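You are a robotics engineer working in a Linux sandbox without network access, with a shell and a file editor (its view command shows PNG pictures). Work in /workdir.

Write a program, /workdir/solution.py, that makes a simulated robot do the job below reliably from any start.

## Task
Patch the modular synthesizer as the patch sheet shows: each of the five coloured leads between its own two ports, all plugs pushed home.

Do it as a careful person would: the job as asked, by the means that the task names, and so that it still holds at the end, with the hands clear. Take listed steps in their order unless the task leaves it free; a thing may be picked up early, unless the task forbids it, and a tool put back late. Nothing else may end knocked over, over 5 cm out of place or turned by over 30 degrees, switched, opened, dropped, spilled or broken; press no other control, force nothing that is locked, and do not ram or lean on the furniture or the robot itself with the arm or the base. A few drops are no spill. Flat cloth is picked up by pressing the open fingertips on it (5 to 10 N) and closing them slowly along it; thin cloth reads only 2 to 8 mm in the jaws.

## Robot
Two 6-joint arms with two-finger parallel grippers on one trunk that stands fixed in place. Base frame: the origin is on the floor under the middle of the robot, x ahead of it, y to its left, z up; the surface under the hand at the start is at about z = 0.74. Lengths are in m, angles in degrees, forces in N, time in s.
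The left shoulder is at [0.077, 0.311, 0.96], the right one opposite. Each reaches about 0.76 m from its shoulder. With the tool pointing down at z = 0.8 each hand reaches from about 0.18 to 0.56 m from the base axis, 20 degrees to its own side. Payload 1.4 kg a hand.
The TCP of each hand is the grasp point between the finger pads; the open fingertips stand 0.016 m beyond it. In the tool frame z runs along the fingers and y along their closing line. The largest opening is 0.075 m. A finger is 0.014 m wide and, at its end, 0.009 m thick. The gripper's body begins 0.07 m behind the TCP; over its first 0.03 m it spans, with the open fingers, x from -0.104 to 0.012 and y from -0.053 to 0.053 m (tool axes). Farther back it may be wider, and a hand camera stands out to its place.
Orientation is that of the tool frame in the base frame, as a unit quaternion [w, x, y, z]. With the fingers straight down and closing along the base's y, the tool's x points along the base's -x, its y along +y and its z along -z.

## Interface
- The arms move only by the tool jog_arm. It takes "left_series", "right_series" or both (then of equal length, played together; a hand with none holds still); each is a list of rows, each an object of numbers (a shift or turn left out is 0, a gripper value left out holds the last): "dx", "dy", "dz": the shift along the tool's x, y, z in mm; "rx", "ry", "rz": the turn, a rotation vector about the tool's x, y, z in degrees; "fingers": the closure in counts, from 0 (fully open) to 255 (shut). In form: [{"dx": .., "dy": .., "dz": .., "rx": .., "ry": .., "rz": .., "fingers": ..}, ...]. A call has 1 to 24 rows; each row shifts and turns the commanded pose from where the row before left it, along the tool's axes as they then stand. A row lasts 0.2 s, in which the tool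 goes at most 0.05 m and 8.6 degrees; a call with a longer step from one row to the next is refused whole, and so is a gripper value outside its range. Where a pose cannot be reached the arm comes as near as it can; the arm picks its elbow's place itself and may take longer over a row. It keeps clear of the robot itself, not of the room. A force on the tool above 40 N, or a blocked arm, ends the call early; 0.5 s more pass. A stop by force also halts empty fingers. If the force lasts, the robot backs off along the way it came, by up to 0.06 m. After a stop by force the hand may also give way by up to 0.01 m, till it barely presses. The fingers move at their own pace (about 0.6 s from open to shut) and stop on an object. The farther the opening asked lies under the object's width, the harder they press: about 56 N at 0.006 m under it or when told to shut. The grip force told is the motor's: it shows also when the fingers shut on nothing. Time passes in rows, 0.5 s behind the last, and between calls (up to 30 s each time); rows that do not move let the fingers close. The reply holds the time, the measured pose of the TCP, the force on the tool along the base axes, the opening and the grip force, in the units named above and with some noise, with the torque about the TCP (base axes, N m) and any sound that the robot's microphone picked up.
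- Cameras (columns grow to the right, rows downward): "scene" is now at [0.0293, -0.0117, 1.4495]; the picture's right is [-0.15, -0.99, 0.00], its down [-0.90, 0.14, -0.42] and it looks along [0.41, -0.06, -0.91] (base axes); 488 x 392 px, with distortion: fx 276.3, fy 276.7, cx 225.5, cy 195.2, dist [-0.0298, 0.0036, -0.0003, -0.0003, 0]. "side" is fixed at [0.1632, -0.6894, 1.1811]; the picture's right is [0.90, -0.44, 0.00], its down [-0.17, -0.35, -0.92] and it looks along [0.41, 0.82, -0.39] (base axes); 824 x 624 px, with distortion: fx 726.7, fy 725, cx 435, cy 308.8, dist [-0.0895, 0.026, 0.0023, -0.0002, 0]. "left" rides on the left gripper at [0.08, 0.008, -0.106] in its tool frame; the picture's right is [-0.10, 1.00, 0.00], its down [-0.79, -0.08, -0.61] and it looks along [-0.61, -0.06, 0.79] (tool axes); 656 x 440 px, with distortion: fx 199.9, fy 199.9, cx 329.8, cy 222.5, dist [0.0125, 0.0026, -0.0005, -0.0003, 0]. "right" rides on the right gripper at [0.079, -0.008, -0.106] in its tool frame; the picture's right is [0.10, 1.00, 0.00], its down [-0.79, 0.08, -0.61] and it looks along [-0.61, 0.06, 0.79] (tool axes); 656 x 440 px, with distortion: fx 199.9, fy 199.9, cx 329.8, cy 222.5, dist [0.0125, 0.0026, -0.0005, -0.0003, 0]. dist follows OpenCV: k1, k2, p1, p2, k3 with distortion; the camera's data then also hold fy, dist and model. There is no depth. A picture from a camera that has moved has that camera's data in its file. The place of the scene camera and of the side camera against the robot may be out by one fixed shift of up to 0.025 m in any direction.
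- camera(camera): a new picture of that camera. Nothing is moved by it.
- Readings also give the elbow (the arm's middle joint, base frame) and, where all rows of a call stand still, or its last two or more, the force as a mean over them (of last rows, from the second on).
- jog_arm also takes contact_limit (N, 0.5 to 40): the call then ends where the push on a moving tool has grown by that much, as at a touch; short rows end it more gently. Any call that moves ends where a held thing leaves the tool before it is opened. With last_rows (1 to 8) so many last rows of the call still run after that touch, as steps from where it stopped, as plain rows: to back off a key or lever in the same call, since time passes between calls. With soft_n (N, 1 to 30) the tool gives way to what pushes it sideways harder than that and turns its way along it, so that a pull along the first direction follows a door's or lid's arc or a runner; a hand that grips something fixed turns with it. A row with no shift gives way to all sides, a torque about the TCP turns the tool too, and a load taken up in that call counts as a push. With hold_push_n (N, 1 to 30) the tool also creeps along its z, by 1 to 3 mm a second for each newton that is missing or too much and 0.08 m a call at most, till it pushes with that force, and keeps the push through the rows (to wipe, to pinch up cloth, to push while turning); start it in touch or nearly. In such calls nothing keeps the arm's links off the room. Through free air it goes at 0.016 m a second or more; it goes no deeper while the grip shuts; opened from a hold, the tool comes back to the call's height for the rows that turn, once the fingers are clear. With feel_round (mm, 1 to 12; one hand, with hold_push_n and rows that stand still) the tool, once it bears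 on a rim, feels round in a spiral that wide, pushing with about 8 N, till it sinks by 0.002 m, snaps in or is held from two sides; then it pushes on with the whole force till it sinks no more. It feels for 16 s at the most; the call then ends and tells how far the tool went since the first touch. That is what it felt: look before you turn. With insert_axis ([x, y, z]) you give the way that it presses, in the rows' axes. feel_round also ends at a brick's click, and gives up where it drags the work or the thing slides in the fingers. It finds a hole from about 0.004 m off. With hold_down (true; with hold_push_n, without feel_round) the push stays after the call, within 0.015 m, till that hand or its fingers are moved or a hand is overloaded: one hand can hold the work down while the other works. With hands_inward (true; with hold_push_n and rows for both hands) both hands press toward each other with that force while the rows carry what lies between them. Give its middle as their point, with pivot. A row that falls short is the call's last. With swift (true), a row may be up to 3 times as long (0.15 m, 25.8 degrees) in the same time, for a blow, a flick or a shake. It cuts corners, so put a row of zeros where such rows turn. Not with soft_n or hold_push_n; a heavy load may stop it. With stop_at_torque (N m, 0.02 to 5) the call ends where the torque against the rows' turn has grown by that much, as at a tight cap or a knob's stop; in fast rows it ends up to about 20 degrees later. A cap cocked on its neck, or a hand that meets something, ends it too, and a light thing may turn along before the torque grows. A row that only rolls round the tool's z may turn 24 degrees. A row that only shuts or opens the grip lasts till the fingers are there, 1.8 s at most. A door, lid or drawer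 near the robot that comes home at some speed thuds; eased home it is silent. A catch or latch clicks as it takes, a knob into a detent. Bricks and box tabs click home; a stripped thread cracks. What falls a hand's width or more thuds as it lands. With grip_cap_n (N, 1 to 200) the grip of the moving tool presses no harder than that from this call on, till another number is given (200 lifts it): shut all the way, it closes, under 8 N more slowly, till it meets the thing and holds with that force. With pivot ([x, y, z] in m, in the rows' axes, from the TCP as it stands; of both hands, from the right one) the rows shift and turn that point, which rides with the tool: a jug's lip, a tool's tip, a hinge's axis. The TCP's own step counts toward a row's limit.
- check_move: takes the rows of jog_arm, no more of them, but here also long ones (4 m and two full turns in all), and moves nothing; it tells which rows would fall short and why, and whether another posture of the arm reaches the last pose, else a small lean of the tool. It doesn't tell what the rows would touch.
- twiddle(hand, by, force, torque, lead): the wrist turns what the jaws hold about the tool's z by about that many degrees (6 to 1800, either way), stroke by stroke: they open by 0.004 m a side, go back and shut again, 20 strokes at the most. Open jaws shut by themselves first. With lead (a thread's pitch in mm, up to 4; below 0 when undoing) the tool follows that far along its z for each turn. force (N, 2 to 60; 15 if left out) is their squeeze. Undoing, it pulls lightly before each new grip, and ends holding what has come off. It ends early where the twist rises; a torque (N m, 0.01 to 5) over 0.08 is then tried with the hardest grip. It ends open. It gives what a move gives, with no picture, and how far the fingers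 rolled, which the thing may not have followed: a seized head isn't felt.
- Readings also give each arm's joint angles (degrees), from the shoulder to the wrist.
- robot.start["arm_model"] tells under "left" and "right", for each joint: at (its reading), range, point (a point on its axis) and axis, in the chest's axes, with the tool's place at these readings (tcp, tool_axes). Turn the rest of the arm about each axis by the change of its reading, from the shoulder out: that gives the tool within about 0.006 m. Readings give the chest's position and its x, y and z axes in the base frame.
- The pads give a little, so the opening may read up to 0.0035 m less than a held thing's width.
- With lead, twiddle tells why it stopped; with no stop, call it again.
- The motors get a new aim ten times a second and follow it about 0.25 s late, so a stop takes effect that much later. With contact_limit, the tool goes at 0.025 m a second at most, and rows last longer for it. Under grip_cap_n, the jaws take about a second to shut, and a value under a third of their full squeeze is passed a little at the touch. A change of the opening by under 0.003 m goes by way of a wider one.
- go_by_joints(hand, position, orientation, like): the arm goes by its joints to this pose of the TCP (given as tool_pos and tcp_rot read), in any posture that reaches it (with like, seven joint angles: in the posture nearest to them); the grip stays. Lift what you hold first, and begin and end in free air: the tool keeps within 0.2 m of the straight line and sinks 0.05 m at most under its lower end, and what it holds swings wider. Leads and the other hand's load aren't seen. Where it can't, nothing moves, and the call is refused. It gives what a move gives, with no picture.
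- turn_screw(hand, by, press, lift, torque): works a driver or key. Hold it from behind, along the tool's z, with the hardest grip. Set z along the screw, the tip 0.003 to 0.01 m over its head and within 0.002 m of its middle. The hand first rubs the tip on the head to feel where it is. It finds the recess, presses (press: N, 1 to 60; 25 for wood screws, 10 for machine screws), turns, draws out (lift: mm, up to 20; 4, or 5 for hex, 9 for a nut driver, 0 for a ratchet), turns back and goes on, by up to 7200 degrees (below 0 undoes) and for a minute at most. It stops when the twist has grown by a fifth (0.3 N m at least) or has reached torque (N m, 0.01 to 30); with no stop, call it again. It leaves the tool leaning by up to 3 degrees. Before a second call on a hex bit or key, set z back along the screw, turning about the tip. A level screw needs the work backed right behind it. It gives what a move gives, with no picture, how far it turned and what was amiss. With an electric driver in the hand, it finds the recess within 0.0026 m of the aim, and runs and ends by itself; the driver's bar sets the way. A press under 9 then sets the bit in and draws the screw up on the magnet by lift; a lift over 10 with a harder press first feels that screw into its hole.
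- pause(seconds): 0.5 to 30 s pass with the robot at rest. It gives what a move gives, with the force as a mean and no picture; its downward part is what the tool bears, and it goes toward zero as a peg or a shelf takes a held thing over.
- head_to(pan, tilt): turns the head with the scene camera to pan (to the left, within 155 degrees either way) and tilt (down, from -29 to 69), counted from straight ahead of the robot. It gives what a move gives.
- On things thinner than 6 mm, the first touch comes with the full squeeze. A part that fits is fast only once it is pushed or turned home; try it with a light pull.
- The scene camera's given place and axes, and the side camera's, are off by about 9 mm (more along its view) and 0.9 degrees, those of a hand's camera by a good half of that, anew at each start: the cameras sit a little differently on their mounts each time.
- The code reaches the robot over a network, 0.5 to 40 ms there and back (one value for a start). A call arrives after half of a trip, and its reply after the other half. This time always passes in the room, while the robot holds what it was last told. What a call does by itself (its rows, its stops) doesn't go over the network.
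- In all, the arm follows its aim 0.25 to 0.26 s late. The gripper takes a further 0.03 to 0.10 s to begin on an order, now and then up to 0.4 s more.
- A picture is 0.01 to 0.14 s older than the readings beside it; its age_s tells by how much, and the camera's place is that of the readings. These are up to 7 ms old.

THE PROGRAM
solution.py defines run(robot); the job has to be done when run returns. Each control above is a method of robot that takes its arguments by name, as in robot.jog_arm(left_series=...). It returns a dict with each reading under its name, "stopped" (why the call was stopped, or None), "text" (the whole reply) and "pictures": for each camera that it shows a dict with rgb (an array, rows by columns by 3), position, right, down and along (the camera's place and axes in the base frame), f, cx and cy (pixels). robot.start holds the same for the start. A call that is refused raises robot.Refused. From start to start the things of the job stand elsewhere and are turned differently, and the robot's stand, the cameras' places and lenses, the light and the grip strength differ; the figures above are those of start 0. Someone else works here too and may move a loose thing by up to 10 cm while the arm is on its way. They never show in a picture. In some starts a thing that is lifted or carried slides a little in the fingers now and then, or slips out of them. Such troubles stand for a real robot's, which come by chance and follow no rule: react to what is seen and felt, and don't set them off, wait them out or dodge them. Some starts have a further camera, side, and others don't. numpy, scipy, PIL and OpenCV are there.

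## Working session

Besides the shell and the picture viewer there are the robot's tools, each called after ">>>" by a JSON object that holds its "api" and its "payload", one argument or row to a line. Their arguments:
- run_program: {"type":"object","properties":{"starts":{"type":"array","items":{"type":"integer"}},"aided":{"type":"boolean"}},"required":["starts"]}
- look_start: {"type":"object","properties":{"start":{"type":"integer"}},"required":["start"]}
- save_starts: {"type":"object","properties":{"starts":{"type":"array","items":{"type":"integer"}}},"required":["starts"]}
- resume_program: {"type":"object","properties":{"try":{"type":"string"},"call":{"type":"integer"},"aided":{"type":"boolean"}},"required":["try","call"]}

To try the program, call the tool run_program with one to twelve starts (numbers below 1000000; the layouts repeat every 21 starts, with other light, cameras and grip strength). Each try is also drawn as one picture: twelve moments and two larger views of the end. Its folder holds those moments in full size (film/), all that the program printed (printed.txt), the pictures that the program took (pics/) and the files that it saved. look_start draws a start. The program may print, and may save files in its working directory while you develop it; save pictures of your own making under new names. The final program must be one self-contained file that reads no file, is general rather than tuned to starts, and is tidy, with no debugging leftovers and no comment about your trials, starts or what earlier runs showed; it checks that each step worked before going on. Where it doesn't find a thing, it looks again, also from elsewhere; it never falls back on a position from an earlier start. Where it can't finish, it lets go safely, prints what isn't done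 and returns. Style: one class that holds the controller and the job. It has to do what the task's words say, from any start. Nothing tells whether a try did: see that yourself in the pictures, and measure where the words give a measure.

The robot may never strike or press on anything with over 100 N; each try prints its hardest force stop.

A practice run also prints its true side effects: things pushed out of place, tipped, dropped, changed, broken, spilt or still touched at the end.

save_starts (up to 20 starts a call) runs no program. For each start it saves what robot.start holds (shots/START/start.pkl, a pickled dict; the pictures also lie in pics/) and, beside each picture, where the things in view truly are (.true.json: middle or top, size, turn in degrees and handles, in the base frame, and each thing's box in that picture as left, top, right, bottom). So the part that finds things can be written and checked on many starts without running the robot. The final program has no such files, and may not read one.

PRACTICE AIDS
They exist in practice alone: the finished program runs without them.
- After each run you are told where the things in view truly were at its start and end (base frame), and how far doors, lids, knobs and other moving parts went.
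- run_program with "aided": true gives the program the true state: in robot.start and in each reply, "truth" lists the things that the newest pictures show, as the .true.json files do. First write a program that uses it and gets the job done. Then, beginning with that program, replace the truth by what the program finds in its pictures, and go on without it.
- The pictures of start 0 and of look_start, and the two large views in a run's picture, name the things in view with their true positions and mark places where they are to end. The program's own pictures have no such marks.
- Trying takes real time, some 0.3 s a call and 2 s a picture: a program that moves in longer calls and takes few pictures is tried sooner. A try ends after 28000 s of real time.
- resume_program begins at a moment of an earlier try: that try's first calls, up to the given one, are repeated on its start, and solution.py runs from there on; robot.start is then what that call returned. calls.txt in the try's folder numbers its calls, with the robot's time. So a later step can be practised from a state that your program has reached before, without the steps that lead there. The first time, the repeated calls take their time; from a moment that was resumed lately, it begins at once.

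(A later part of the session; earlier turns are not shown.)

```bash
cd /workdir; cat src/a_head.py src/b_panel.py src/c_motion.py
```

```text
"""Patches the modular synthesizer with two arms."""
from itertools import combinations, compress, product
from types import SimpleNamespace

import cv2
import numpy as np
from scipy.optimize import least_squares
from scipy.spatial.transform import Rotation

X, Y, Z = np.eye(3)
HANDS = ("left", "right")
OTHER = {"left": "right", "right": "left"}
SIDE = {"left": 1, "right": -1}

TABLE_Z = 0.74
PANEL_Z = 0.7895
SYNTH_HALF = (0.076, 0.183)

# The panel's ports from left to right, back row first, and the patch sheet's list.
PORT_NAMES = (
    "SEQUENCER PITCH", "OSCILLATOR PITCH", "WOBBLE SINE", "FILTER CUTOFF",
    "FILTER HIGH", "ENVELOPE GATE", "AMPLIFIER LEVEL",
    "SEQUENCER GATE", "OSCILLATOR RAMP", "WOBBLE SQUARE", "FILTER IN",
    "FILTER LOW", "ENVELOPE OUT", "AMPLIFIER IN")
PORTS = {name: np.array([(-0.008, -0.052)[i // 7], 0.048 * (3 - i % 7), 0.0])
         for i, name in enumerate(PORT_NAMES)}
PATCH = {
    "red": ("SEQUENCER PITCH", "OSCILLATOR PITCH"),
    "green": ("WOBBLE SINE", "FILTER CUTOFF"),
    "yellow": ("OSCILLATOR RAMP", "FILTER IN"),
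    "white": ("ENVELOPE OUT", "AMPLIFIER LEVEL"),
    "blue": ("FILTER LOW", "AMPLIFIER IN"),
}
MODULES = tuple(dict.fromkeys(name.split()[0] for name in PORT_NAMES))
DIVIDERS = (0.168, 0.12, 0.072, 0.024, -0.072, -0.12, -0.168)
WORD_SIZES = {
    "PITCH": (7.4, 30), "SINE": (7.4, 23.3), "CUTOFF": (7.4, 38.7), "HIGH": (7.4, 24.8), "GATE": (7.4, 27),
    "LEVEL": (7.4, 32.3), "RAMP": (7.4, 30), "SQUARE": (6.2, 34.5), "IN": (7.4, 9.5), "LOW": (7.4, 23),
    "OUT": (7.4, 21.3), "SEQUENCER": (5, 41), "OSCILLATOR": (5, 41.5), "WOBBLE": (6.8, 41.5),
    "FILTER": (7.4, 35), "ENVELOPE": (5.6, 41.5), "AMPLIFIER": (5.6, 41.5)}
KNOBS = [np.array([0.050, 0.048 * (3 - i), 0.0]) for i in range(7)]
# Patches of the panel that fix a camera's place: x, y, half their length and width, and their own error.
MARKS = np.array(
    [(x, y, 0.0105, 0.0105, 0.0001) for x, y, _ in PORTS.values()]
    + [(x + 0.0165, y, 0.0055, WORD_SIZES[name.split()[1]][1] / 2000 + 0.002, 0.0004) for name, (x, y, _) in PORTS.items()]
    + [(-0.071, y, 0.006, 0.01, 0.0002) for y in DIVIDERS] + [(0.026, y, 0.01, 0.01, 0.0003) for y in DIVIDERS[1:-1]])
# A lead's hue, how far it may be off, and its least strength of colour.
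DYES = {"red": (32, 22, 0.35), "yellow": (82, 22, 0.7), "green": (157, 36, 0.3), "blue": (248, 32, 0.3)}

# A plug's own z runs from its middle toward its pin. Its outline, in mm: place along z, distance
# from the axis, how far the edge faces along z, weight, and whether it has the lead's colour.
PIN_TIP, RIM, PLUG_RADIUS = 0.0255, 0.0125, 0.0055
OUTLINE = np.array([(z, side * r, facing, weight, dyed) for side in (-1, 1) for z, r, facing, weight, dyed in (
    *[(z, 5.5, 0, 1, 1) for z in (-12, -7, -2, 3, 7, 10.5)], (-16, 4.25, -0.64, 2, 1),
    (-20, 3, 0, 1, 1), (-23.5, 3, 0, 1, 1), (-30, 2.1, 0, 0.7, 1), (12.5, 3.7, 1, 2.5, 1),
    *[(z, 1.75, 0, 0.6, 0) for z in (15.5, 19, 22.5)], (25.4, 0.1, 1, 0.4, 0))])
# Places beside a plug, in the same form, where neither an edge nor its colour belongs.
BARE = np.array([(z, side * r, 0) for side in (-1, 1) for z, r in (
    (-33, 6), (-27, 6), (-9, 9), (0, 9), (9, 9), (17, 5.5), (21, 5.5), (25, 5.5))])
OUTLINE_SHARES = OUTLINE[:, 3] / OUTLINE[:, 3].sum()
FINGER = ((0.008, 0.017), (-0.008, 0.017), (-0.07, -0.04), (0.01, -0.04))
FINGERTIPS = np.array([[0.0065, -0.0393, 0.016], [0.0065, 0.0393, 0.016]])

# What is estimated from the pictures: the synthesizer's x, y and turn, and for each arm its
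# joints' fixed errors, their play, and the error of its camera's mount.
SYNTH = slice(0, 3)
OFFSET = {"left": slice(3, 9), "right": slice(21, 27)}
PLAY = {"left": slice(9, 15), "right": slice(27, 33)}
MOUNT = {"left": slice(15, 21), "right": slice(33, 39)}
SYNTH_SPREAD = np.array([0.02, 0.02, 0.04])
PLAY_SPREAD = np.radians([0.2, 0.2, 0.2, 0.3, 0.3, 0.3])
ARM_SPREAD = np.r_[np.radians([1.5, 1.5, 1.5, 3, 3, 3]), PLAY_SPREAD, [0.006] * 3, [0.007] * 3]

FRICTION_LAG = np.radians([0.2, 0.4, 0.4, 0.4, 0.25, 0.3])
JOINT_STIFFNESS = np.array([80, 80, 80, 20, 10, 10])
# How far each joint sags beyond its motor, in radians for each metre of the hand's lever about it.
SAG = np.array([0, 0.022, 0.01, 0.04, 0.18, 0])
OPEN, WIDE, AJAR, LOOSE, SHUT = 0, 40, 150, 187, 255
PLUG_WIDTHS = (0.0075, 0.0125)
# Where a plug's middle belongs in the tool's axes.
GRIP = (0.0035, 0, 0.013)

# How far the tool leans while it holds a plug upright, and the left hand's bearing at the panel.
SLANT, PANEL_YAW = 60, -32

# Stances (x, y, z, yaw, pitch) of the left hand; the right hand's are their mirror images.
PARK = (0.32, 0.30, 0.98, -10, 15)
OVERVIEWS = ((0.33, 0.15, 0.97, 0, 0), (0.40, 0.26, 0.97, 0, 5), (0.28, 0.12, 0.92, -20, -10))
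LIFT_LYING = (0.40, 0.0, 1.19, -35, 75)
LIFT_UPRIGHT = ((0.35, 0.04, 0.90, -52, 50), (0.34, 0.07, 1.0, -55, 28), (0.34, 0.07, 1.08, -55, 16))
LIFT_REVERSED = (0.35, 0.06, 1.15, -55, 34)
HAND_DOWN = ((0.42, 0.06, 1.17, -10, 60), (0.46, 0.12, 1.14, 20, 43), (0.46, 0.11, 1.05, 35, 24))
STAND_BACK = ((0.44, 0.19, 1.06, 15, 25), (0.34, 0.19, 0.97, -30, 40))
SPREAD_TAKER = ((0.39, 0.08, 0.87, -62, 57), (0.38, 0.11, 0.89, -60, 58), (0.38, 0.115, 0.89, -55, 60))
SPREAD_HOLDER = ((0.39, 0.05, 1.04, -55, 25), (0.39, 0.09, 0.98, -58, 42), (0.38, 0.115, 0.89, -55, 60))
PUT_DOWN = ((0.34, -0.13, 1.12, -60, 45), (0.34, -0.11, 1.06, -60, 35), (0.34, 0.05, 0.97, -60, 20), (0.34, 0.15, 0.79, -60, 10))
INSPECT = (0.39, 0.085, 0.89, -42, 60)
# Views of a dangling plug: how far before and above it the tool stands, its yaw and its pitch.
GLANCES = ((0.07, 0.05, -80, 55), (0.08, 0.085, -35, 40), (0.08, 0.085, -85, 40), (0.07, 0.06, -42, 52))
SURVEY = ((0.40, 0.17, 0.98, -10, 10), (0.36, 0.16, 0.90, -45, 55), (0.44, 0.15, 0.88, 5, 30))

TEXEL = 0.00025
TEXTURE_HALF = (0.095, 0.19)


def turn(axis, degrees):
    return Rotation.from_rotvec(np.radians(degrees) * axis).as_matrix()


def frame(position, axes=np.eye(3)):
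    pose = np.eye(4)
    pose[:3, :3], pose[:3, 3] = axes, position
    return pose


def carry(pose, points):
    return np.asarray(points) @ pose[:3, :3].T + pose[:3, 3]


def nudge(pose, twist):
    """Shifts a pose and turns it about its own origin; the twist is in base axes."""
    return frame(pose[:3, 3] + twist[:3],
                 Rotation.from_rotvec(twist[3:]).as_matrix() @ pose[:3, :3])


def twist_between(start, end):
    return np.r_[end[:3, 3] - start[:3, 3],
                 Rotation.from_matrix(end[:3, :3] @ start[:3, :3].T).as_rotvec()]


def tool_pose(stance):
    """A stance is x, y, z, yaw, pitch: fingers down, then leaning by pitch toward the bearing yaw."""
    return frame(stance[:3], turn(Z, stance[3]) @ turn(Y, 180 - stance[4]))


def stance_of(pose):
    yaw = bearing(np.cross(pose[:3, 1], Z))
    return np.r_[pose[:3, 3], yaw, np.degrees(np.arctan2(pose[:3, 2] @ heading(yaw), -pose[2, 2]))]


def sided(hand, stances):
    """Stances are written for the left hand and mirrored for the right."""
    return np.array(stances, float) * [1, SIDE[hand], 1, SIDE[hand], 1]


def heading(degrees):
    return turn(Z, degrees) @ X


def bearing(vector):
    return np.degrees(np.arctan2(vector[1], vector[0]))


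def unit(vector):
    return vector / np.sqrt(np.einsum("...i,...i", vector, vector))[..., None]


def blur(image, sigma):
    return cv2.GaussianBlur(image, (0, 0), sigma)


def make_view(picture):
    """A picture without distortion, with its lens and its camera's pose."""
    lens = np.array([[picture["f"], 0, picture["cx"]],
                     [0, picture.get("fy", picture["f"]), picture["cy"]], [0, 0, 1]])
    rgb = np.asarray(picture["rgb"], np.float32) / 255
    maps = cv2.initUndistortRectifyMap(lens, np.array(picture.get("dist", [0.0] * 5), float),
                                       None, lens, rgb.shape[1::-1], cv2.CV_32FC1)
    rgb = cv2.remap(rgb, *maps, cv2.INTER_CUBIC, borderMode=cv2.BORDER_REPLICATE).clip(0, 1)
    axes = np.array([picture["right"], picture["down"], picture["along"]]).T
    return SimpleNamespace(rgb=rgb, grey=rgb.mean(axis=2), clear=np.ones(rgb.shape[:2], np.float32), lens=lens,
                           pose=frame(picture["position"], Rotation.from_matrix(axes).as_matrix()))


def project(view, points, pose=None):
    pose = view.pose if pose is None else pose
    matrix = view.lens @ pose[:3, :3].T
    local = matrix @ np.reshape(points, (-1, 3)).T - (matrix @ pose[:3, 3])[:, None]
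    return (local[:2] / np.maximum(local[2], 1e-3)).T.reshape(*np.shape(points)[:-1], 2)


def sample(image, pixels):
    """Reads an image between its pixels; what lies outside it reads as zero."""
    flat = pixels.reshape(-1, 2).astype(np.float32)
    padded = np.resize(flat, (-(-len(flat) // 512), 512, 2))
    values = cv2.remap(image, padded, None, cv2.INTER_LINEAR)
    return values.reshape(-1, *image.shape[2:])[:len(flat)].reshape(pixels.shape[:-1] + image.shape[2:])


def grid(xs, ys, z):
    return np.stack(np.broadcast_arrays(xs[:, None], ys[None, :], z), axis=-1)


def peak(scores):
    """The place (column, row) and height of a score map's best value."""
    row, column = np.unravel_index(scores.argmax(), scores.shape)
    place = np.array([column, row], float)
    for k, line, at in ((0, scores[row], column), (1, scores[:, column], row)):
        if 0 < at < len(line) - 1:
            a, b, c = line[at - 1:at + 2]
            place[k] += 0.5 * (a - c) / min(a - 2 * b + c, -1e-9)
    return place, scores[row, column]


def plug_pose(middle, axis, up=Z):
    """A plug's pose; its x lies as near to the direction up as it can."""
    across = unit(np.cross(axis, up))
    return frame(middle, np.column_stack([np.cross(across, axis), across, axis]))


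def held_as(pose):
    """A plug in a hand: its pose and its pin's tip in the tool's axes, the pitch that sets it upright,
    and whether it can be plugged in like that."""
    slant = np.degrees(np.arctan2(pose[0, 2], pose[2, 2]))
    fits = 50 < slant < 73 and 0.001 < pose[:3, 3] @ pose[:3, 2] < 0.02
    return SimpleNamespace(pose=pose, tip=carry(pose, PIN_TIP * Z), slant=slant, fits=fits)


def tint(view, colour, lying=False):
    """For each pixel, from 0 to 1, how well it fits a lead's colour; only a lying plug is well lit."""
    light = view.rgb / view.table
    red, green, blue = np.log(light + 0.1).transpose(2, 0, 1)
    a, b = 0.87 * (red - green), (red + green) / 2 - blue
    strength, shade = np.hypot(a, b), light.mean(axis=2)
    if colour == "white":
        most, darkest = (0.3, 1.0) if lying else (0.5, 0.25)
        fit = ((most - strength) / 0.15).clip(0, 1) * ((shade - darkest) / 0.35).clip(0, 1)
    else:
        hue, width, least = DYES[colour]
        off = (np.degrees(np.arctan2(b, a)) - hue + 180) % 360 - 180
        fit = (2.2 * (1 - abs(off) / width)).clip(0, 1) * ((strength - least) / 0.2).clip(0, 1)
    return fit if lying else np.maximum(fit, (2.5 * (0.4 - shade)).clip(0, 0.6))


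def edge_colours(view):
    """The picture in a form in which a step of shade or of colour counts alike in light and shadow."""
    light = np.log(view.rgb / view.table + 0.4).astype(np.float32)
    shade = light.mean(axis=2, keepdims=True)
    return 2 * light - shade


def outline(view, middles, axes, shape=OUTLINE):
    """Where the outlines of such plugs show, and the outward direction there."""
    middles, axes = middles[..., None, :], axes[..., None, :]
    sight = unit(view.pose[:3, 3] - middles)
    across = unit(np.cross(axes, sight))
    along, out, facing = shape[:, :1] / 1000, shape[:, 1:2] / 1000, shape[:, 2:3]
    bulge = (along == RIM) * np.sqrt(np.maximum(PLUG_RADIUS ** 2 - out ** 2, 0))
    deep = -np.sign((sight * axes).sum(-1, keepdims=True)) * np.cross(across, axes)
    points = middles + along * axes + out * across + bulge * deep
    pixels = project(view, points)
    tangent = project(view, points + 0.001 * (np.sqrt(1 - facing ** 2) * axes - facing * np.sign(out) * across))
    normals = unit(tangent - pixels + 1e-9)[..., ::-1] * (1, -1)
    outward = project(view, points + 0.001 * (np.sign(out) * (facing < 1) * across + facing * axes)) - pixels
    return pixels, normals * np.sign((normals * outward).sum(-1, keepdims=True))


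def draw_word(texture, word, middle, size, shade):
    ink = cv2.putText(np.zeros((100, 600), np.uint8), word, (10, 70), cv2.FONT_HERSHEY_SIMPLEX, 2, 255, 9)
    left, top, width, height = cv2.boundingRect(ink)
    row, column = np.round((np.array(middle) - np.divide(size, 2) + TEXTURE_HALF) / TEXEL).astype(int)
    rows, columns = np.round(np.divide(size, TEXEL)).astype(int)
    ink = cv2.resize(ink[top:top + height, left:left + width], (columns, rows), interpolation=cv2.INTER_AREA)
    patch = texture[row:row + rows, column:column + columns]
    patch += (shade - patch) * ink[::-1, ::-1] / 255


def draw_panel():
    """The panel in grey, from above: rows run along its x, columns along its y."""
    xs, ys = (np.arange(-half, half, TEXEL) + TEXEL / 2 for half in TEXTURE_HALF)
    x, y = xs[:, None], ys[None, :]
    texture = np.full((len(xs), len(ys)), 0.7, np.float32)
    for line in DIVIDERS:
        texture[:, abs(ys - line) < 0.0005] = 0.25
        texture[np.hypot(abs(x) - 0.069, abs(y - line) - 0.006) < 0.0018] = 0.42
    texture[abs(xs - 0.026) < 0.0058] = 0.2
    for word, (left, right) in zip(MODULES, zip(DIVIDERS, DIVIDERS[1:])):
        draw_word(texture, word, (0.0262, (left + right) / 2), np.divide(WORD_SIZES[word], 1000), 0.7)
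    for name, (px, py, _) in PORTS.items():
        word = name.split()[1]
        draw_word(texture, word, (px + 0.0165, py), np.divide(WORD_SIZES[word], 1000), 0.15)
        for radius, shade in ((0.0087, 0.15), (0.0068, 0.75), (0.0021, 0.1)):
            texture[np.hypot(x - px, y - py) < radius] = shade
    for px, py, _ in KNOBS:
        texture[np.hypot(x - px - 0.002, y - py) < 0.008] = 0.15
    texture[:, abs(ys) > 0.168] = 0.28
    texture[xs < -0.074] = 0.13
    texture[xs > 0.074] = 0.5
    return blur(texture, 1.0)


class Setback(Exception):
    """A step did not work; the job goes on from how things then stand."""


class Patcher:
    def find_synth(self, view):
        """The panel's pose and the match's quality, from a wide view."""
        step = 0.0025
        template = cv2.resize(blur(self.texture, 5), None, fx=TEXEL / step, fy=TEXEL / step,
                              interpolation=cv2.INTER_AREA)
        template = template - blur(template, 5)
        xs, ys = np.arange(-0.25, 0.25, step), np.arange(-0.5, 0.5, step)
        best = (-1, None)
        for yaw in range(-45, 46, 2):
            plane = frame([0.55, 0, PANEL_Z], turn(Z, yaw))
            flat = sample(view.grey, project(view, carry(plane, grid(xs, ys, 0.0))))
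            place, score = peak(cv2.matchTemplate(flat - blur(flat, 5), template, cv2.TM_CCOEFF_NORMED))
            if score > best[0]:
                middle = place[::-1] * step + (xs[0], ys[0]) + TEXTURE_HALF
                best = (score, plane @ frame([*middle, 0]))
        return best[1], best[0]

    def render_panel(self, view, pose):
        """How the panel would look from a camera at this pose."""
        local = np.linalg.inv(pose) @ self.synth
        x, y = TEXEL / 2 - np.array(TEXTURE_HALF)
        to_panel = np.array([[0, TEXEL, x], [TEXEL, 0, y], [0, 0, 1]])
        finer = np.array([[3, 0, 1], [0, 5, 2], [0, 0, 1]])
        height, width = view.grey.shape
        image = cv2.warpPerspective(self.texture, finer @ view.lens @ local[:3, [0, 1, 3]] @ to_panel,
                                    (3 * width, 5 * height), borderValue=0.3)
        return blur(cv2.resize(image, (width, height), interpolation=cv2.INTER_AREA), 0.7)

    def match_marks(self, view, pose, reach):
        """Finds the panel's marks within about reach of their places: points, pixels, and errors in pixels."""
        expected = self.render_panel(view, pose)
        limit = np.array(view.grey.shape[::-1])
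        covered = [tuple(PORTS[port][:2]) for port in self.standing]
        found = []
        for x, y, length, width, error in MARKS:
            point = carry(self.synth, (x, y, 0))
            box = project(view, carry(self.synth, grid(x + np.array([-length, length]), y + np.array([-width, width]), 0.0)), pose)
            low, high = np.floor(box.min((0, 1)) - 3).astype(int), np.ceil(box.max((0, 1)) + 4).astype(int)
            if (x, y) in covered or (low < 0).any() or (high > limit).any() or (high - low).min() < 10:
                continue
            scale = view.lens[0, 0] / ((point - pose[:3, 3]) @ pose[:3, 2])
            margin = int(2 + reach * (scale + 500))
            first, last = np.maximum(low - margin, 0), np.minimum(high + margin, limit)
            place, score = peak(cv2.matchTemplate(
                view.grey[first[1]:last[1], first[0]:last[0]],
                expected[low[1]:high[1], low[0]:high[0]], cv2.TM_CCOEFF_NORMED))
            if score > 0.55:
                found.append([*point, *project(view, point, pose) + place + first - low,
                              np.hypot(0.2, scale * error) / score ** 2])
        found = np.reshape(found, (-1, 6))
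        return found[:, :3], found[:, 3:5], found[:, 5]

    def register(self, view, reach):
        """The marks of the panel (its own axes) that agree on one camera pose, with their pixels and errors."""
        pose = view.pose
        spread = np.r_[[0.012] * 3, [0.05] * 3]
        for reach, slack in ((reach, 7), (0.004, 3.5), (0.001, 2.5)):
            points, pixels, errors = self.match_marks(view, pose, reach)
            if len(points) < 4:
                return None

            def misses(x):
                return (project(view, points, nudge(pose, x * spread)) - pixels) / errors[:, None]
            now = misses(np.zeros(6))
            slopes = np.stack([(misses(1e-3 * d) - now) * 1e3 for d in np.eye(6)], axis=-1)
            triples = np.array(list(combinations(range(len(points)), 3)))
            a, b = slopes[triples].reshape(-1, 6, 6), -now[triples].reshape(-1, 6, 1)
            guesses = np.linalg.solve(a.transpose(0, 2, 1) @ a + 2 * np.eye(6), a.transpose(0, 2, 1) @ b)[..., 0]
            gaps = np.linalg.norm(np.einsum("nij,gj->gni", slopes, guesses) + now, axis=-1)
            votes = np.maximum(1 - (gaps / slack) ** 2, 0).sum(1) - 0.1 * (guesses ** 2).sum(1)
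            good = gaps[votes.argmax()] < slack
            offset = twist_between(view.pose, pose) / spread
            pose = nudge(pose, spread * least_squares(lambda x: np.r_[misses(x)[good].ravel(), 0.7 * (x + offset)],
                                                      guesses[votes.argmax()], loss="soft_l1").x)
        good = np.linalg.norm(misses(np.zeros(6)), axis=1) < 2.5
        if good.sum() < 6:
            return None
        return SimpleNamespace(points=carry(np.linalg.inv(self.synth), points[good]), pixels=pixels[good],
                               errors=errors[good], pose=pose)

    def __init__(self, robot):
        self.robot = robot
        self.texture = draw_panel()
        self.state = np.zeros(39)
        self.doubt = np.diag(np.r_[SYNTH_SPREAD, ARM_SPREAD, ARM_SPREAD] ** 2)
        self.sounds = set()
        self.table = {}
        self.standing = {}
        self.home = set()
        self.missed = []
        self.arms = {}
        for hand in HANDS:
            model = robot.start["arm_model"][hand]
            chest = np.array(robot.start["chest position"])
            used = [0, 1, 3, 4, 5, 6]
            self.arms[hand] = SimpleNamespace(
                held=None, joints=np.radians(model["at"])[used],
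                zero=np.radians(model["at"])[used], limits=np.radians(model["range"])[used],
                points=np.array(model["point"])[used] + chest, axes=unit(np.array(model["axis"])[used]),
                tool=frame(np.array(model["tcp"]) + chest,
                           Rotation.from_matrix(np.array(model["tool_axes"]).T).as_matrix()))
        self.take_readings(robot.start)
        for hand, arm in self.arms.items():
            arm.command, arm.stance = arm.read, stance_of(arm.read)
            arm.mount = np.linalg.inv(arm.read) @ make_view(robot.start["pictures"][hand]).pose

    def forward(self, hand, joints):
        """The tool's pose at these joint angles, and its twist per joint."""
        arm = self.arms[hand]
        turns = Rotation.from_rotvec(arm.axes * (joints - arm.zero)[:, None]).as_matrix()
        moved, points, axes = np.eye(4), [], []
        for point, axis, rotation in zip(arm.points, arm.axes, turns):
            points.append(carry(moved, point))
            axes.append(moved[:3, :3] @ axis)
            moved = moved @ frame(point - rotation @ point, rotation)
        pose = moved @ arm.tool
        return pose, np.vstack([np.cross(axes, pose[:3, 3] - points).T, np.transpose(axes)])

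    def inverse(self, hand, pose, joints, error=0.0):
        """Joint angles that come nearest to a pose, and by how much they miss it."""
        arm = self.arms[hand]
        weights = np.r_[1, 1, 1, 0.2, 0.2, 0.2]
        low, high = arm.limits.T + error + np.radians([[4, 4, 15, 4, 4, 4], [-4] * 6])
        for _ in range(30):
            reached, slopes = self.forward(hand, joints)
            miss = weights * twist_between(reached, pose)
            if np.linalg.norm(miss) < 2e-5:
                break
            slopes = slopes * weights[:, None]
            for _ in range(2):
                step = np.linalg.solve(slopes.T @ slopes + 1e-5 * np.eye(6), slopes.T @ miss)
                slopes = slopes * np.where(step > 0, joints < high, joints > low)
            joints = np.clip(joints + step * min(1, 0.35 / abs(step).max()), low, high)
        return joints, np.linalg.norm(miss)

    def sag(self, hand, joints):
        pose, slopes = self.forward(hand, joints)
        return SAG * (slopes.T @ np.r_[-Z, np.cross(0.09 * pose[:3, 2], Z)])

    def take_readings(self, reply):
        for hand, arm in self.arms.items():
            w, x, y, z = reply[hand + "_tcp_rot"]
            arm.read = frame(reply[hand + "_tool_pos"], Rotation.from_quat([x, y, z, w]).as_matrix())
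            told = np.radians(reply[hand + "_joint angles"])[[0, 1, 3, 4, 5, 6]]
            joints = self.inverse(hand, arm.read, told)[0]
            self.forget_play(hand, joints - arm.joints)
            arm.joints, arm.sag = joints, self.sag(hand, joints)
            arm.width = reply[hand + "_width"]
            arm.force = np.array(reply[hand + "_force"])
        self.sounds.update(sound for line in reply["text"].splitlines() if line.startswith("heard")
                           for sound in ("snap", "pop") if sound in line)

    def play(self, paths, fingers=None):
        """Sends commanded poses as rows, cutting long steps; tells whether they ran to the end."""
        steps = list(zip(*paths.values()))
        while steps:
            series = {hand: [] for hand in paths}
            while steps and max(map(len, series.values())) < 24:
                twists = [twist_between(self.arms[hand].command, pose) for hand, pose in zip(paths, steps[0])]
                cuts = int(np.linalg.norm(np.reshape(twists, (-1, 2, 3)) / [[0.047], [0.142]], axis=2).max()) + 1
                for hand, twist in zip(paths, twists):
                    series[hand].append(self.next_row(hand, twist / cuts, fingers))
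                steps = steps[cuts == 1:]
            reply = self.robot.jog_arm(**{hand + "_series": rows for hand, rows in series.items()})
            self.take_readings(reply)
            for hand in paths:
                arm = self.arms[hand]
                if reply["stopped"]:
                    arm.command, arm.stance = arm.read, stance_of(self.pose(hand))
                elif hand + " hand out of reach" in reply["text"]:
                    self.go_by_joints(hand, arm.read)
            self.check_grips()
            if reply["stopped"]:
                return False
        return True

    def next_row(self, hand, twist, fingers):
        arm = self.arms[hand]
        step = np.linalg.inv(arm.command) @ nudge(arm.command, twist)
        arm.command = arm.command @ step
        values = np.r_[1000 * step[:3, 3], Rotation.from_matrix(step[:3, :3]).as_rotvec(degrees=True)]
        row = dict(zip(("dx", "dy", "dz", "rx", "ry", "rz"), map(float, values)))
        return row if fingers is None else {**row, "fingers": fingers}

    def go_by_joints(self, hand, pose):
        """Commands a pose outright, so that it is known again what the rows add to."""
        arm = self.arms[hand]
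        x, y, z, w = Rotation.from_matrix(pose[:3, :3]).as_quat().tolist()
        like = np.insert(np.degrees(self.inverse(hand, pose, arm.joints)[0]), 2, 0).tolist()
        try:
            self.take_readings(self.robot.go_by_joints(
                hand=hand, position=pose[:3, 3].tolist(), orientation=[w, x, y, z], like=like))
            arm.command = pose
        except self.robot.Refused:
            arm.command = arm.read

    def check_grips(self):
        for hand, arm in self.arms.items():
            if arm.held and not PLUG_WIDTHS[0] < arm.width < PLUG_WIDTHS[1]:
                arm.held = None
                raise Setback(f"the {hand} hand lost its plug")

    def motor_angles(self, hand, pose):
        """The joint readings at which the tool truly has this pose."""
        arm = self.arms[hand]
        error = self.state[OFFSET[hand]] + self.state[PLAY[hand]]
        joints = self.inverse(hand, pose, arm.joints + error, error)[0]
        return joints - error - self.sag(hand, joints)

    def move(self, pace=1.0, fingers=None, **routes):
        """Takes the hands together through their stances (x, y, z, yaw, pitch)."""
        corners = np.array([np.vstack([self.arms[hand].stance, route]) for hand, route in routes.items()])
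        paths = {hand: [] for hand in routes}
        for start, end in zip(corners.swapaxes(0, 1), corners.swapaxes(0, 1)[1:]):
            span = end - start
            rows = max(np.linalg.norm(span[:, :3], axis=1).max() / 0.04,
                       np.linalg.norm(span[:, 3:], axis=1).max() / 7.5)
            for share in np.linspace(0, 1, int(rows / pace) + 2)[1:]:
                for hand, stance in zip(routes, start + share * span):
                    paths[hand].append(self.forward(hand, self.motor_angles(hand, tool_pose(stance)))[0])
        for hand, route in zip(routes, corners):
            self.arms[hand].stance = route[-1]
        if not self.play(paths, fingers):
            raise Setback("an arm was stopped on its way")

    def settle(self, hand, within=0.0015):
        """Brings a hand to rest on its stance against the friction of its joints."""
        arm = self.arms[hand]
        goal = tool_pose(arm.stance)
        for _ in range(4):
            miss = twist_between(self.pose(hand), goal)
            if np.linalg.norm(miss[:3]) < within:
                break
            slopes = self.forward(hand, arm.joints)[1] * np.r_[1, 1, 1, 0.1, 0.1, 0.1][:, None]
            needed = np.linalg.solve(slopes.T @ slopes + 1e-3 * np.eye(6), slopes.T @ np.r_[miss[:3], 0.1 * miss[3:]])
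            lead = self.inverse(hand, arm.command, arm.joints)[0] - arm.joints
            way = np.sign(needed)
            push = np.where(abs(needed) > 0.0007, way * np.maximum(way * lead, 0.6 * FRICTION_LAG), 0.5 * lead)
            self.play({hand: [self.forward(hand, arm.joints + needed + push)[0]]})

    def reaches(self, hand, stance):
        return self.inverse(hand, tool_pose(stance), self.arms[hand].joints)[1] < 0.0005

    def release(self, hand, fingers=AJAR):
        self.arms[hand].held = None
        self.play({hand: [self.arms[hand].command]}, fingers)

    def holders(self):
        return [hand for hand in HANDS if self.arms[hand].held]

    def grasp(self, hand, plug):
        """Shuts the fingers on a plug that has this pose."""
        arm = self.arms[hand]
        local = np.linalg.inv(self.pose(hand)) @ plug
        self.play({hand: [arm.command]}, SHUT)
        if not PLUG_WIDTHS[0] < arm.width < PLUG_WIDTHS[1]:
            raise Setback(f"the {hand} hand missed the plug")
        arm.held = held_as(plug_pose(local[:3, 3] * (1, 0, 1), unit(local[:3, 2] * (1, 0, 1)), turn(Y, -90) @ local[:3, 2]))

    def wait(self, seconds):
        self.take_readings(self.robot.pause(seconds=seconds))
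        self.check_grips()
```

```bash
cd /workdir; cat src/d_calib.py src/e_look.py src/f_plug.py
```

```text
    @property
    def synth(self):
        return frame([*self.state[:2], PANEL_Z], turn(Z, np.degrees(self.state[2])))

    def hole(self, port):
        return carry(self.synth, PORTS[port])

    def off_synth(self, points):
        """How far points lie outside the synthesizer's outline."""
        return (abs(carry(np.linalg.inv(self.synth), points)[..., :2]) - SYNTH_HALF).max(axis=-1)

    def pose(self, hand):
        """Where the tool truly is, as far as the pictures have shown."""
        arm = self.arms[hand]
        return self.forward(hand, arm.joints + arm.sag + self.state[OFFSET[hand]] + self.state[PLAY[hand]])[0]

    def mount(self, hand):
        return nudge(self.arms[hand].mount, self.state[MOUNT[hand]])

    def forget_play(self, hand, travel):
        """The farther a joint has turned, the less is known of where it lies in its play."""
        kept = np.ones(len(self.state))
        kept[PLAY[hand]] = np.exp(-abs(travel) / 0.03)
        self.state *= kept
        self.doubt *= np.outer(kept, kept)
        self.doubt[PLAY[hand], PLAY[hand]] += np.diag((1 - kept[PLAY[hand]] ** 2) * PLAY_SPREAD ** 2)

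    def forget_synth(self, pose):
        self.state[SYNTH] = *pose[:2, 3], np.radians(bearing(pose[:3, 0]))
        self.doubt[SYNTH], self.doubt[:, SYNTH] = 0, 0
        self.doubt[SYNTH, SYNTH] = np.diag(SYNTH_SPREAD ** 2)

    def learn(self, misses, parts):
        """A Kalman step on misses (in standard deviations) that depend on these parts of the state."""
        before = self.state.copy()
        for _ in range(3):
            now = misses()
            slopes = np.zeros((len(now), len(before)))
            for k in np.r_[parts]:
                self.state[k] += 1e-5
                slopes[:, k] = (misses() - now) / 1e-5
                self.state[k] -= 1e-5
            gain = np.linalg.solve(slopes @ self.doubt @ slopes.T + np.eye(len(now)), slopes @ self.doubt).T
            self.state = before + gain @ (slopes @ (self.state - before) - now)
        step = self.state - before
        surprise = step @ np.linalg.solve(self.doubt + 1e-14 * np.eye(len(step)), step)
        self.doubt = self.doubt - gain @ slopes @ self.doubt
        self.doubt = (self.doubt + self.doubt.T) / 2
        return surprise

    def learn_from_panel(self, hand, view, marks):
        def misses():
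            pixels = project(view, carry(self.synth, marks.points), self.pose(hand) @ self.mount(hand))
            return ((pixels - marks.pixels) / marks.errors[:, None]).ravel()
        return self.learn(misses, (SYNTH, OFFSET[hand], PLAY[hand], MOUNT[hand]))

    def learn_from_fingertips(self, hand, view, pixels):
        self.learn(lambda: (project(view, FINGERTIPS, self.mount(hand)) - pixels).ravel() / 0.5, (MOUNT[hand],))

    def find_fingertips(self, views):
        """Where the two open fingertips show: they alone are dark in every view."""
        grey = np.max([view.grey / np.median(view.grey) for view in views], axis=0)
        cx, cy = views[0].lens[:2, 2].astype(int)
        top, left, zoom = cy - 70, cx - 100, 4
        grey = cv2.resize(grey[top:cy + 40, left:cx + 100], None, fx=zoom, fy=zoom, interpolation=cv2.INTER_CUBIC)
        dark, light = np.percentile(grey[-30 * zoom:], 15), np.median(grey[:50 * zoom])
        _, labels = cv2.connectedComponents((grey < 0.55 * dark + 0.45 * light).astype(np.uint8))
        tips = []
        for first in (0, 100 * zoom):
            half = labels[:, first:first + 100 * zoom]
            counts = np.bincount(half[-1], minlength=2)
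            rows, columns = np.nonzero(half == 1 + counts[1:].argmax())
            if not len(rows):
                return None
            apex = np.array([first + columns[rows < rows.min() + 2 * zoom].mean(), rows.min()])
            tips.append((apex + 0.5) / zoom - 0.5 + (left, top))
        return np.array(tips)

    def picture(self, camera):
        view = make_view(self.robot.camera(camera=camera)["pictures"][camera])
        view.table = self.table.get(camera)
        return view

    def place_view(self, hand, view, reach=0.012):
        """Gives a hand's view its true pose, learning from the panel where that shows well."""
        view.pose = self.pose(hand) @ self.mount(hand)
        view.marks = self.register(view, reach) if view.pose[2, 3] > PANEL_Z + 0.028 else None
        if view.marks:
            known = self.state.copy(), self.doubt.copy()
            view.surprise = self.learn_from_panel(hand, view, view.marks)
            if view.surprise > 40:
                (self.state, self.doubt), view.marks = known, None
            view.pose = self.pose(hand) @ self.mount(hand)
        return view

    def look(self, hand):
        return self.place_view(hand, self.picture(hand))

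    def watch_synth(self, hand):
        """A look that has to show the panel; if that isn't where it was, the head seeks it anew."""
        view = self.look(hand)
        if not view.marks:
            pose, quality = self.find_synth(self.picture("scene"))
            self.forget_synth(self.head_error @ pose if quality > 0.3 else self.synth)
            if not self.place_view(hand, view, 0.025).marks:
                raise Setback("the panel is not where it was")
        return view

    def prepare(self):
        """Parks the arms, finds the synthesizer and learns how arms and cameras truly stand."""
        for hand, arm in self.arms.items():
            self.go_by_joints(hand, tool_pose(sided(hand, PARK)))
            arm.stance = stance_of(arm.command)
        self.robot.head_to(pan=0, tilt=58)
        seen = self.find_synth(self.picture("scene"))[0]
        self.forget_synth(seen)
        views = {hand: [make_view(self.robot.start["pictures"][hand])] for hand in HANDS}
        for stance in SURVEY:
            self.move(**{hand: sided(hand, stance) for hand in HANDS})
            for hand in HANDS:
                views[hand].append(self.place_view(hand, self.picture(hand), 0.025))
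        self.head_error = self.synth @ np.linalg.inv(seen)
        for hand in HANDS:
            self.table[hand] = self.table_colour(views[hand][1])
            self.learn_from_fingertips(hand, views[hand][0], self.find_fingertips(views[hand]))

    def seek_plugs(self, view, colour, middles, axes, lying=False):
        """The best separate matches, as (score, middle, axis), among these middles and axes."""
        gy, gx = np.gradient(blur(edge_colours(view), 0.6), axis=(0, 1))
        field = np.dstack([(gx * gx - gy * gy).sum(2), 2 * (gx * gy).sum(2)])
        field = blur(field / ((gx * gx + gy * gy).sum(2, keepdims=True) + 0.02 ** 2), 0.6)
        dye = tint(view, colour, lying)
        middles = middles[sample(dye, project(view, middles[:, None] + np.outer([0, 0.008], axes.mean(0)))).max(1) > 0.4]
        inner = np.array([-11, -5, 3, 9, -21, -29, -36, 19, 33])[:, None] / 1000
        shares = np.array([1, 1, 1, 1, 0.5, 0.5, 0.5, -0.5, -0.5]) / 5.5

        def edges_at(pixels, normals):
            nx, ny = normals[..., 0], normals[..., 1]
            return (sample(field, pixels) * np.stack([nx * nx - ny * ny, 2 * nx * ny], -1)).sum(-1)
        found = []
        for axis in axes if len(middles) else ():
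            fill = sample(dye, project(view, middles[:, None] + inner * axis)) @ shares
            likely = np.nonzero(fill > min(0.3, 0.6 * fill.max()))[0]
            if len(likely):
                scores = edges_at(*outline(view, middles[likely], axis[None])) @ OUTLINE_SHARES * (0.5 + 0.5 * fill[likely])
                top = np.argsort(-scores)[:200]
                pixels, normals = outline(view, middles[likely[top]], axis[None], BARE)
                stray = edges_at(pixels, normals).clip(0) + lying * sample(dye, pixels)
                found += zip(scores[top] - 0.3 * stray.mean(axis=1), middles[likely[top]], [axis] * len(top))
        best = []
        while found and len(best) < 5:
            best.append(max(found, key=lambda match: match[0]))
            apart = np.cross([match[1] - best[-1][1] for match in found], unit(best[-1][1] - view.pose[:3, 3]))
            found = list(compress(found, np.linalg.norm(apart, axis=1) > 0.011))
        return best

    def trace_edges(self, view, colours, dye, plug, reach):
        """The edge nearest to each point of a plug's outline: place, direction and trust."""
        pixels, normals = outline(view, plug[:3, 3], plug[:3, 2])
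        steps = np.arange(-6, 6.1, 0.5)
        lines = pixels[:, None] + steps[:, None] * normals[:, None]
        along = (normals[:, ::-1] * (1, -1) * np.where(OUTLINE[:, 2:3], 0.5, 1.5))[:, None]
        profiles = sum(sample(colours, lines + k * along) for k in (-1, 0, 1)) / 3
        slopes = np.linalg.norm(np.gradient(profiles, 0.5, axis=1), axis=2)
        dyed = np.where(OUTLINE[:, 4:], 0.15 + 0.85 * sample(dye, lines - 1.5 * normals[:, None]), 0.7)
        merits = np.sqrt(slopes) * np.exp(-0.5 * (steps / reach) ** 2) * dyed
        merits[(slopes < np.roll(slopes, 1, 1)) | (slopes < np.roll(slopes, -1, 1)) | (abs(steps) > 5.6)] = 0
        rows, at = np.arange(len(pixels)), merits.argmax(1).clip(1, len(steps) - 2)
        a, b, c = (slopes[rows, at + k] for k in (-1, 0, 1))
        shift = steps[at] + 0.25 * (a - c) / np.minimum(a - 2 * b + c, -1e-9)
        trust = b / (b + 0.03) * dyed[rows, at] * (merits[rows, at] > 0) * sample(view.clear, pixels)
        return pixels + shift.clip(-6, 6)[:, None] * normals, normals, trust

    def fit_plug(self, views, colour, guess, spread, lying=False):
        """Fits a plug's outline in these views; gives its pose and each view's share of agreeing edges.

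        The spread tells how far the guess may be off: along its own x, y and z, and about its x and y.
        """
        images = [(edge_colours(view), tint(view, colour, lying)) for view in views]
        spread, x = np.r_[spread, 1e-9], np.zeros(6 + len(views))

        def posed(x):
            return guess @ nudge(np.eye(4), x[:6] * spread)

        def gaps(x):
            plug = posed(x)
            return np.array([((outline(view, plug[:3, 3], plug[:3, 2])[0] - places) * normals).sum(1) + 0.25 * swell
                             for view, swell, (places, normals, _) in zip(views, x[6:], edges)])
        for reach, slack in ((3, 2), (2, 1.2), (1.5, 0.8), (1, 0.6), (1, 0.6)):
            edges = [self.trace_edges(view, *image, posed(x), reach) for view, image in zip(views, images)]
            trust = np.array([edge[2] for edge in edges])
            slopes = np.stack([(gaps(x + 0.01 * d) - gaps(x)).ravel() * 100 for d in np.eye(len(x))], axis=1)
            for _ in range(3):
                now = gaps(x)
                agree = trust / (1 + (now / slack) ** 2) ** 2
                weighted = slopes.T * agree.ravel() / 0.3 ** 2
                x -= np.linalg.solve(weighted @ slopes + np.eye(len(x)), weighted @ now.ravel() + x)
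        return posed(x), agree @ OUTLINE_SHARES

    def refind_plug(self, views, colour, guess, reach, spread, lying=False):
        """Like fit_plug, but first seeks in the first view, as far as reach along the guess's y and z."""
        steps = np.arange(-reach, reach, 0.0005 if reach < 0.01 else 0.001)
        middles = carry(guess, grid(steps, steps, 0.0).reshape(-1, 3)[:, ::-1])
        axes = np.array([guess[:3, :3] @ turn(X, angle) @ Z for angle in (-8, -4, 0, 4, 8)])
        for _, middle, axis in self.seek_plugs(views[0], colour, middles, axes, lying)[:1]:
            return self.fit_plug(views, colour, plug_pose(middle, axis, guess[:3, 0]), spread, lying)
        return guess, np.zeros(len(views))

    def seek_hanging(self, view, colour, guess, lean):
        sight = heading(bearing(guess - view.pose[:3, 3]))
        sheet = grid(np.arange(-0.04, 0.04, 0.0012), np.arange(-0.07, 0.07, 0.0012), 0.0).reshape(-1, 3)
        sheet = carry(plug_pose(guess, -Z, sight), sheet[:, ::-1])
        axes = np.array([turn(sight, angle) @ -Z for angle in range(-lean, lean + 1, 6)])
        return self.seek_plugs(view, colour, np.vstack([sheet + depth * sight for depth in (-0.03, 0.03)]), axes)

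    def find_hanging(self, views, colour, guess):
        """A hanging plug on which two views agree, with its share of agreeing edges."""
        eyes = np.array([view.pose[:3, 3] for view in views])
        best = (None, 0)
        for first, second in product(*[view.matches for view in views]):
            rays = np.array([first[1], second[1]]) - eyes
            ends = eyes + rays * np.linalg.lstsq(rays.T * (1, -1), eyes[1] - eyes[0], rcond=None)[0][:, None]
            if np.linalg.norm(ends[0] - ends[1]) < 0.005 and np.linalg.norm((ends[0] - guess) / (0.09, 0.09, 0.055)) < 1:
                normals = unit(np.cross(rays, [first[2], second[2]]))
                lean = np.linalg.solve(normals[:, :2].T @ normals[:, :2] + 0.1 * np.eye(2), normals[:, :2].T @ normals[:, 2])
                start = plug_pose(ends.mean(axis=0), unit(np.r_[lean, -1]), X)
                plug, shares = self.fit_plug(views, colour, start, [0.004] * 3 + [0.1] * 2)
                if plug[2, 3] > PANEL_Z + (0.022 if self.off_synth(plug[:3, 3]) < 0.01 else -0.005):
                    best = max(best, (plug, shares.mean()), key=lambda fit: fit[1])
        return best

    def hide_fingers(self, view, hand):
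        """Marks the part of a view that a hand's nearer finger covers."""
        side = np.sign(carry(np.linalg.inv(self.pose(hand)), view.pose[:3, 3])[1])
        corners = carry(self.pose(hand), [(x, side * y, z) for x, z in FINGER for y in (0.005, 0.012)])
        cv2.fillConvexPoly(view.clear, cv2.convexHull(project(view, corners).round().astype(np.int32)), 0)

    def table_colour(self, view):
        spots = sample(view.rgb, project(view, grid(np.arange(0.3, 0.45, 0.01), np.arange(-0.2, 0.2, 0.01), TABLE_Z)))
        spots = spots.reshape(-1, 3)
        shade = spots.mean(axis=1)
        return np.median(spots[shade > 0.6 * np.percentile(shade, 80)], axis=0)
```

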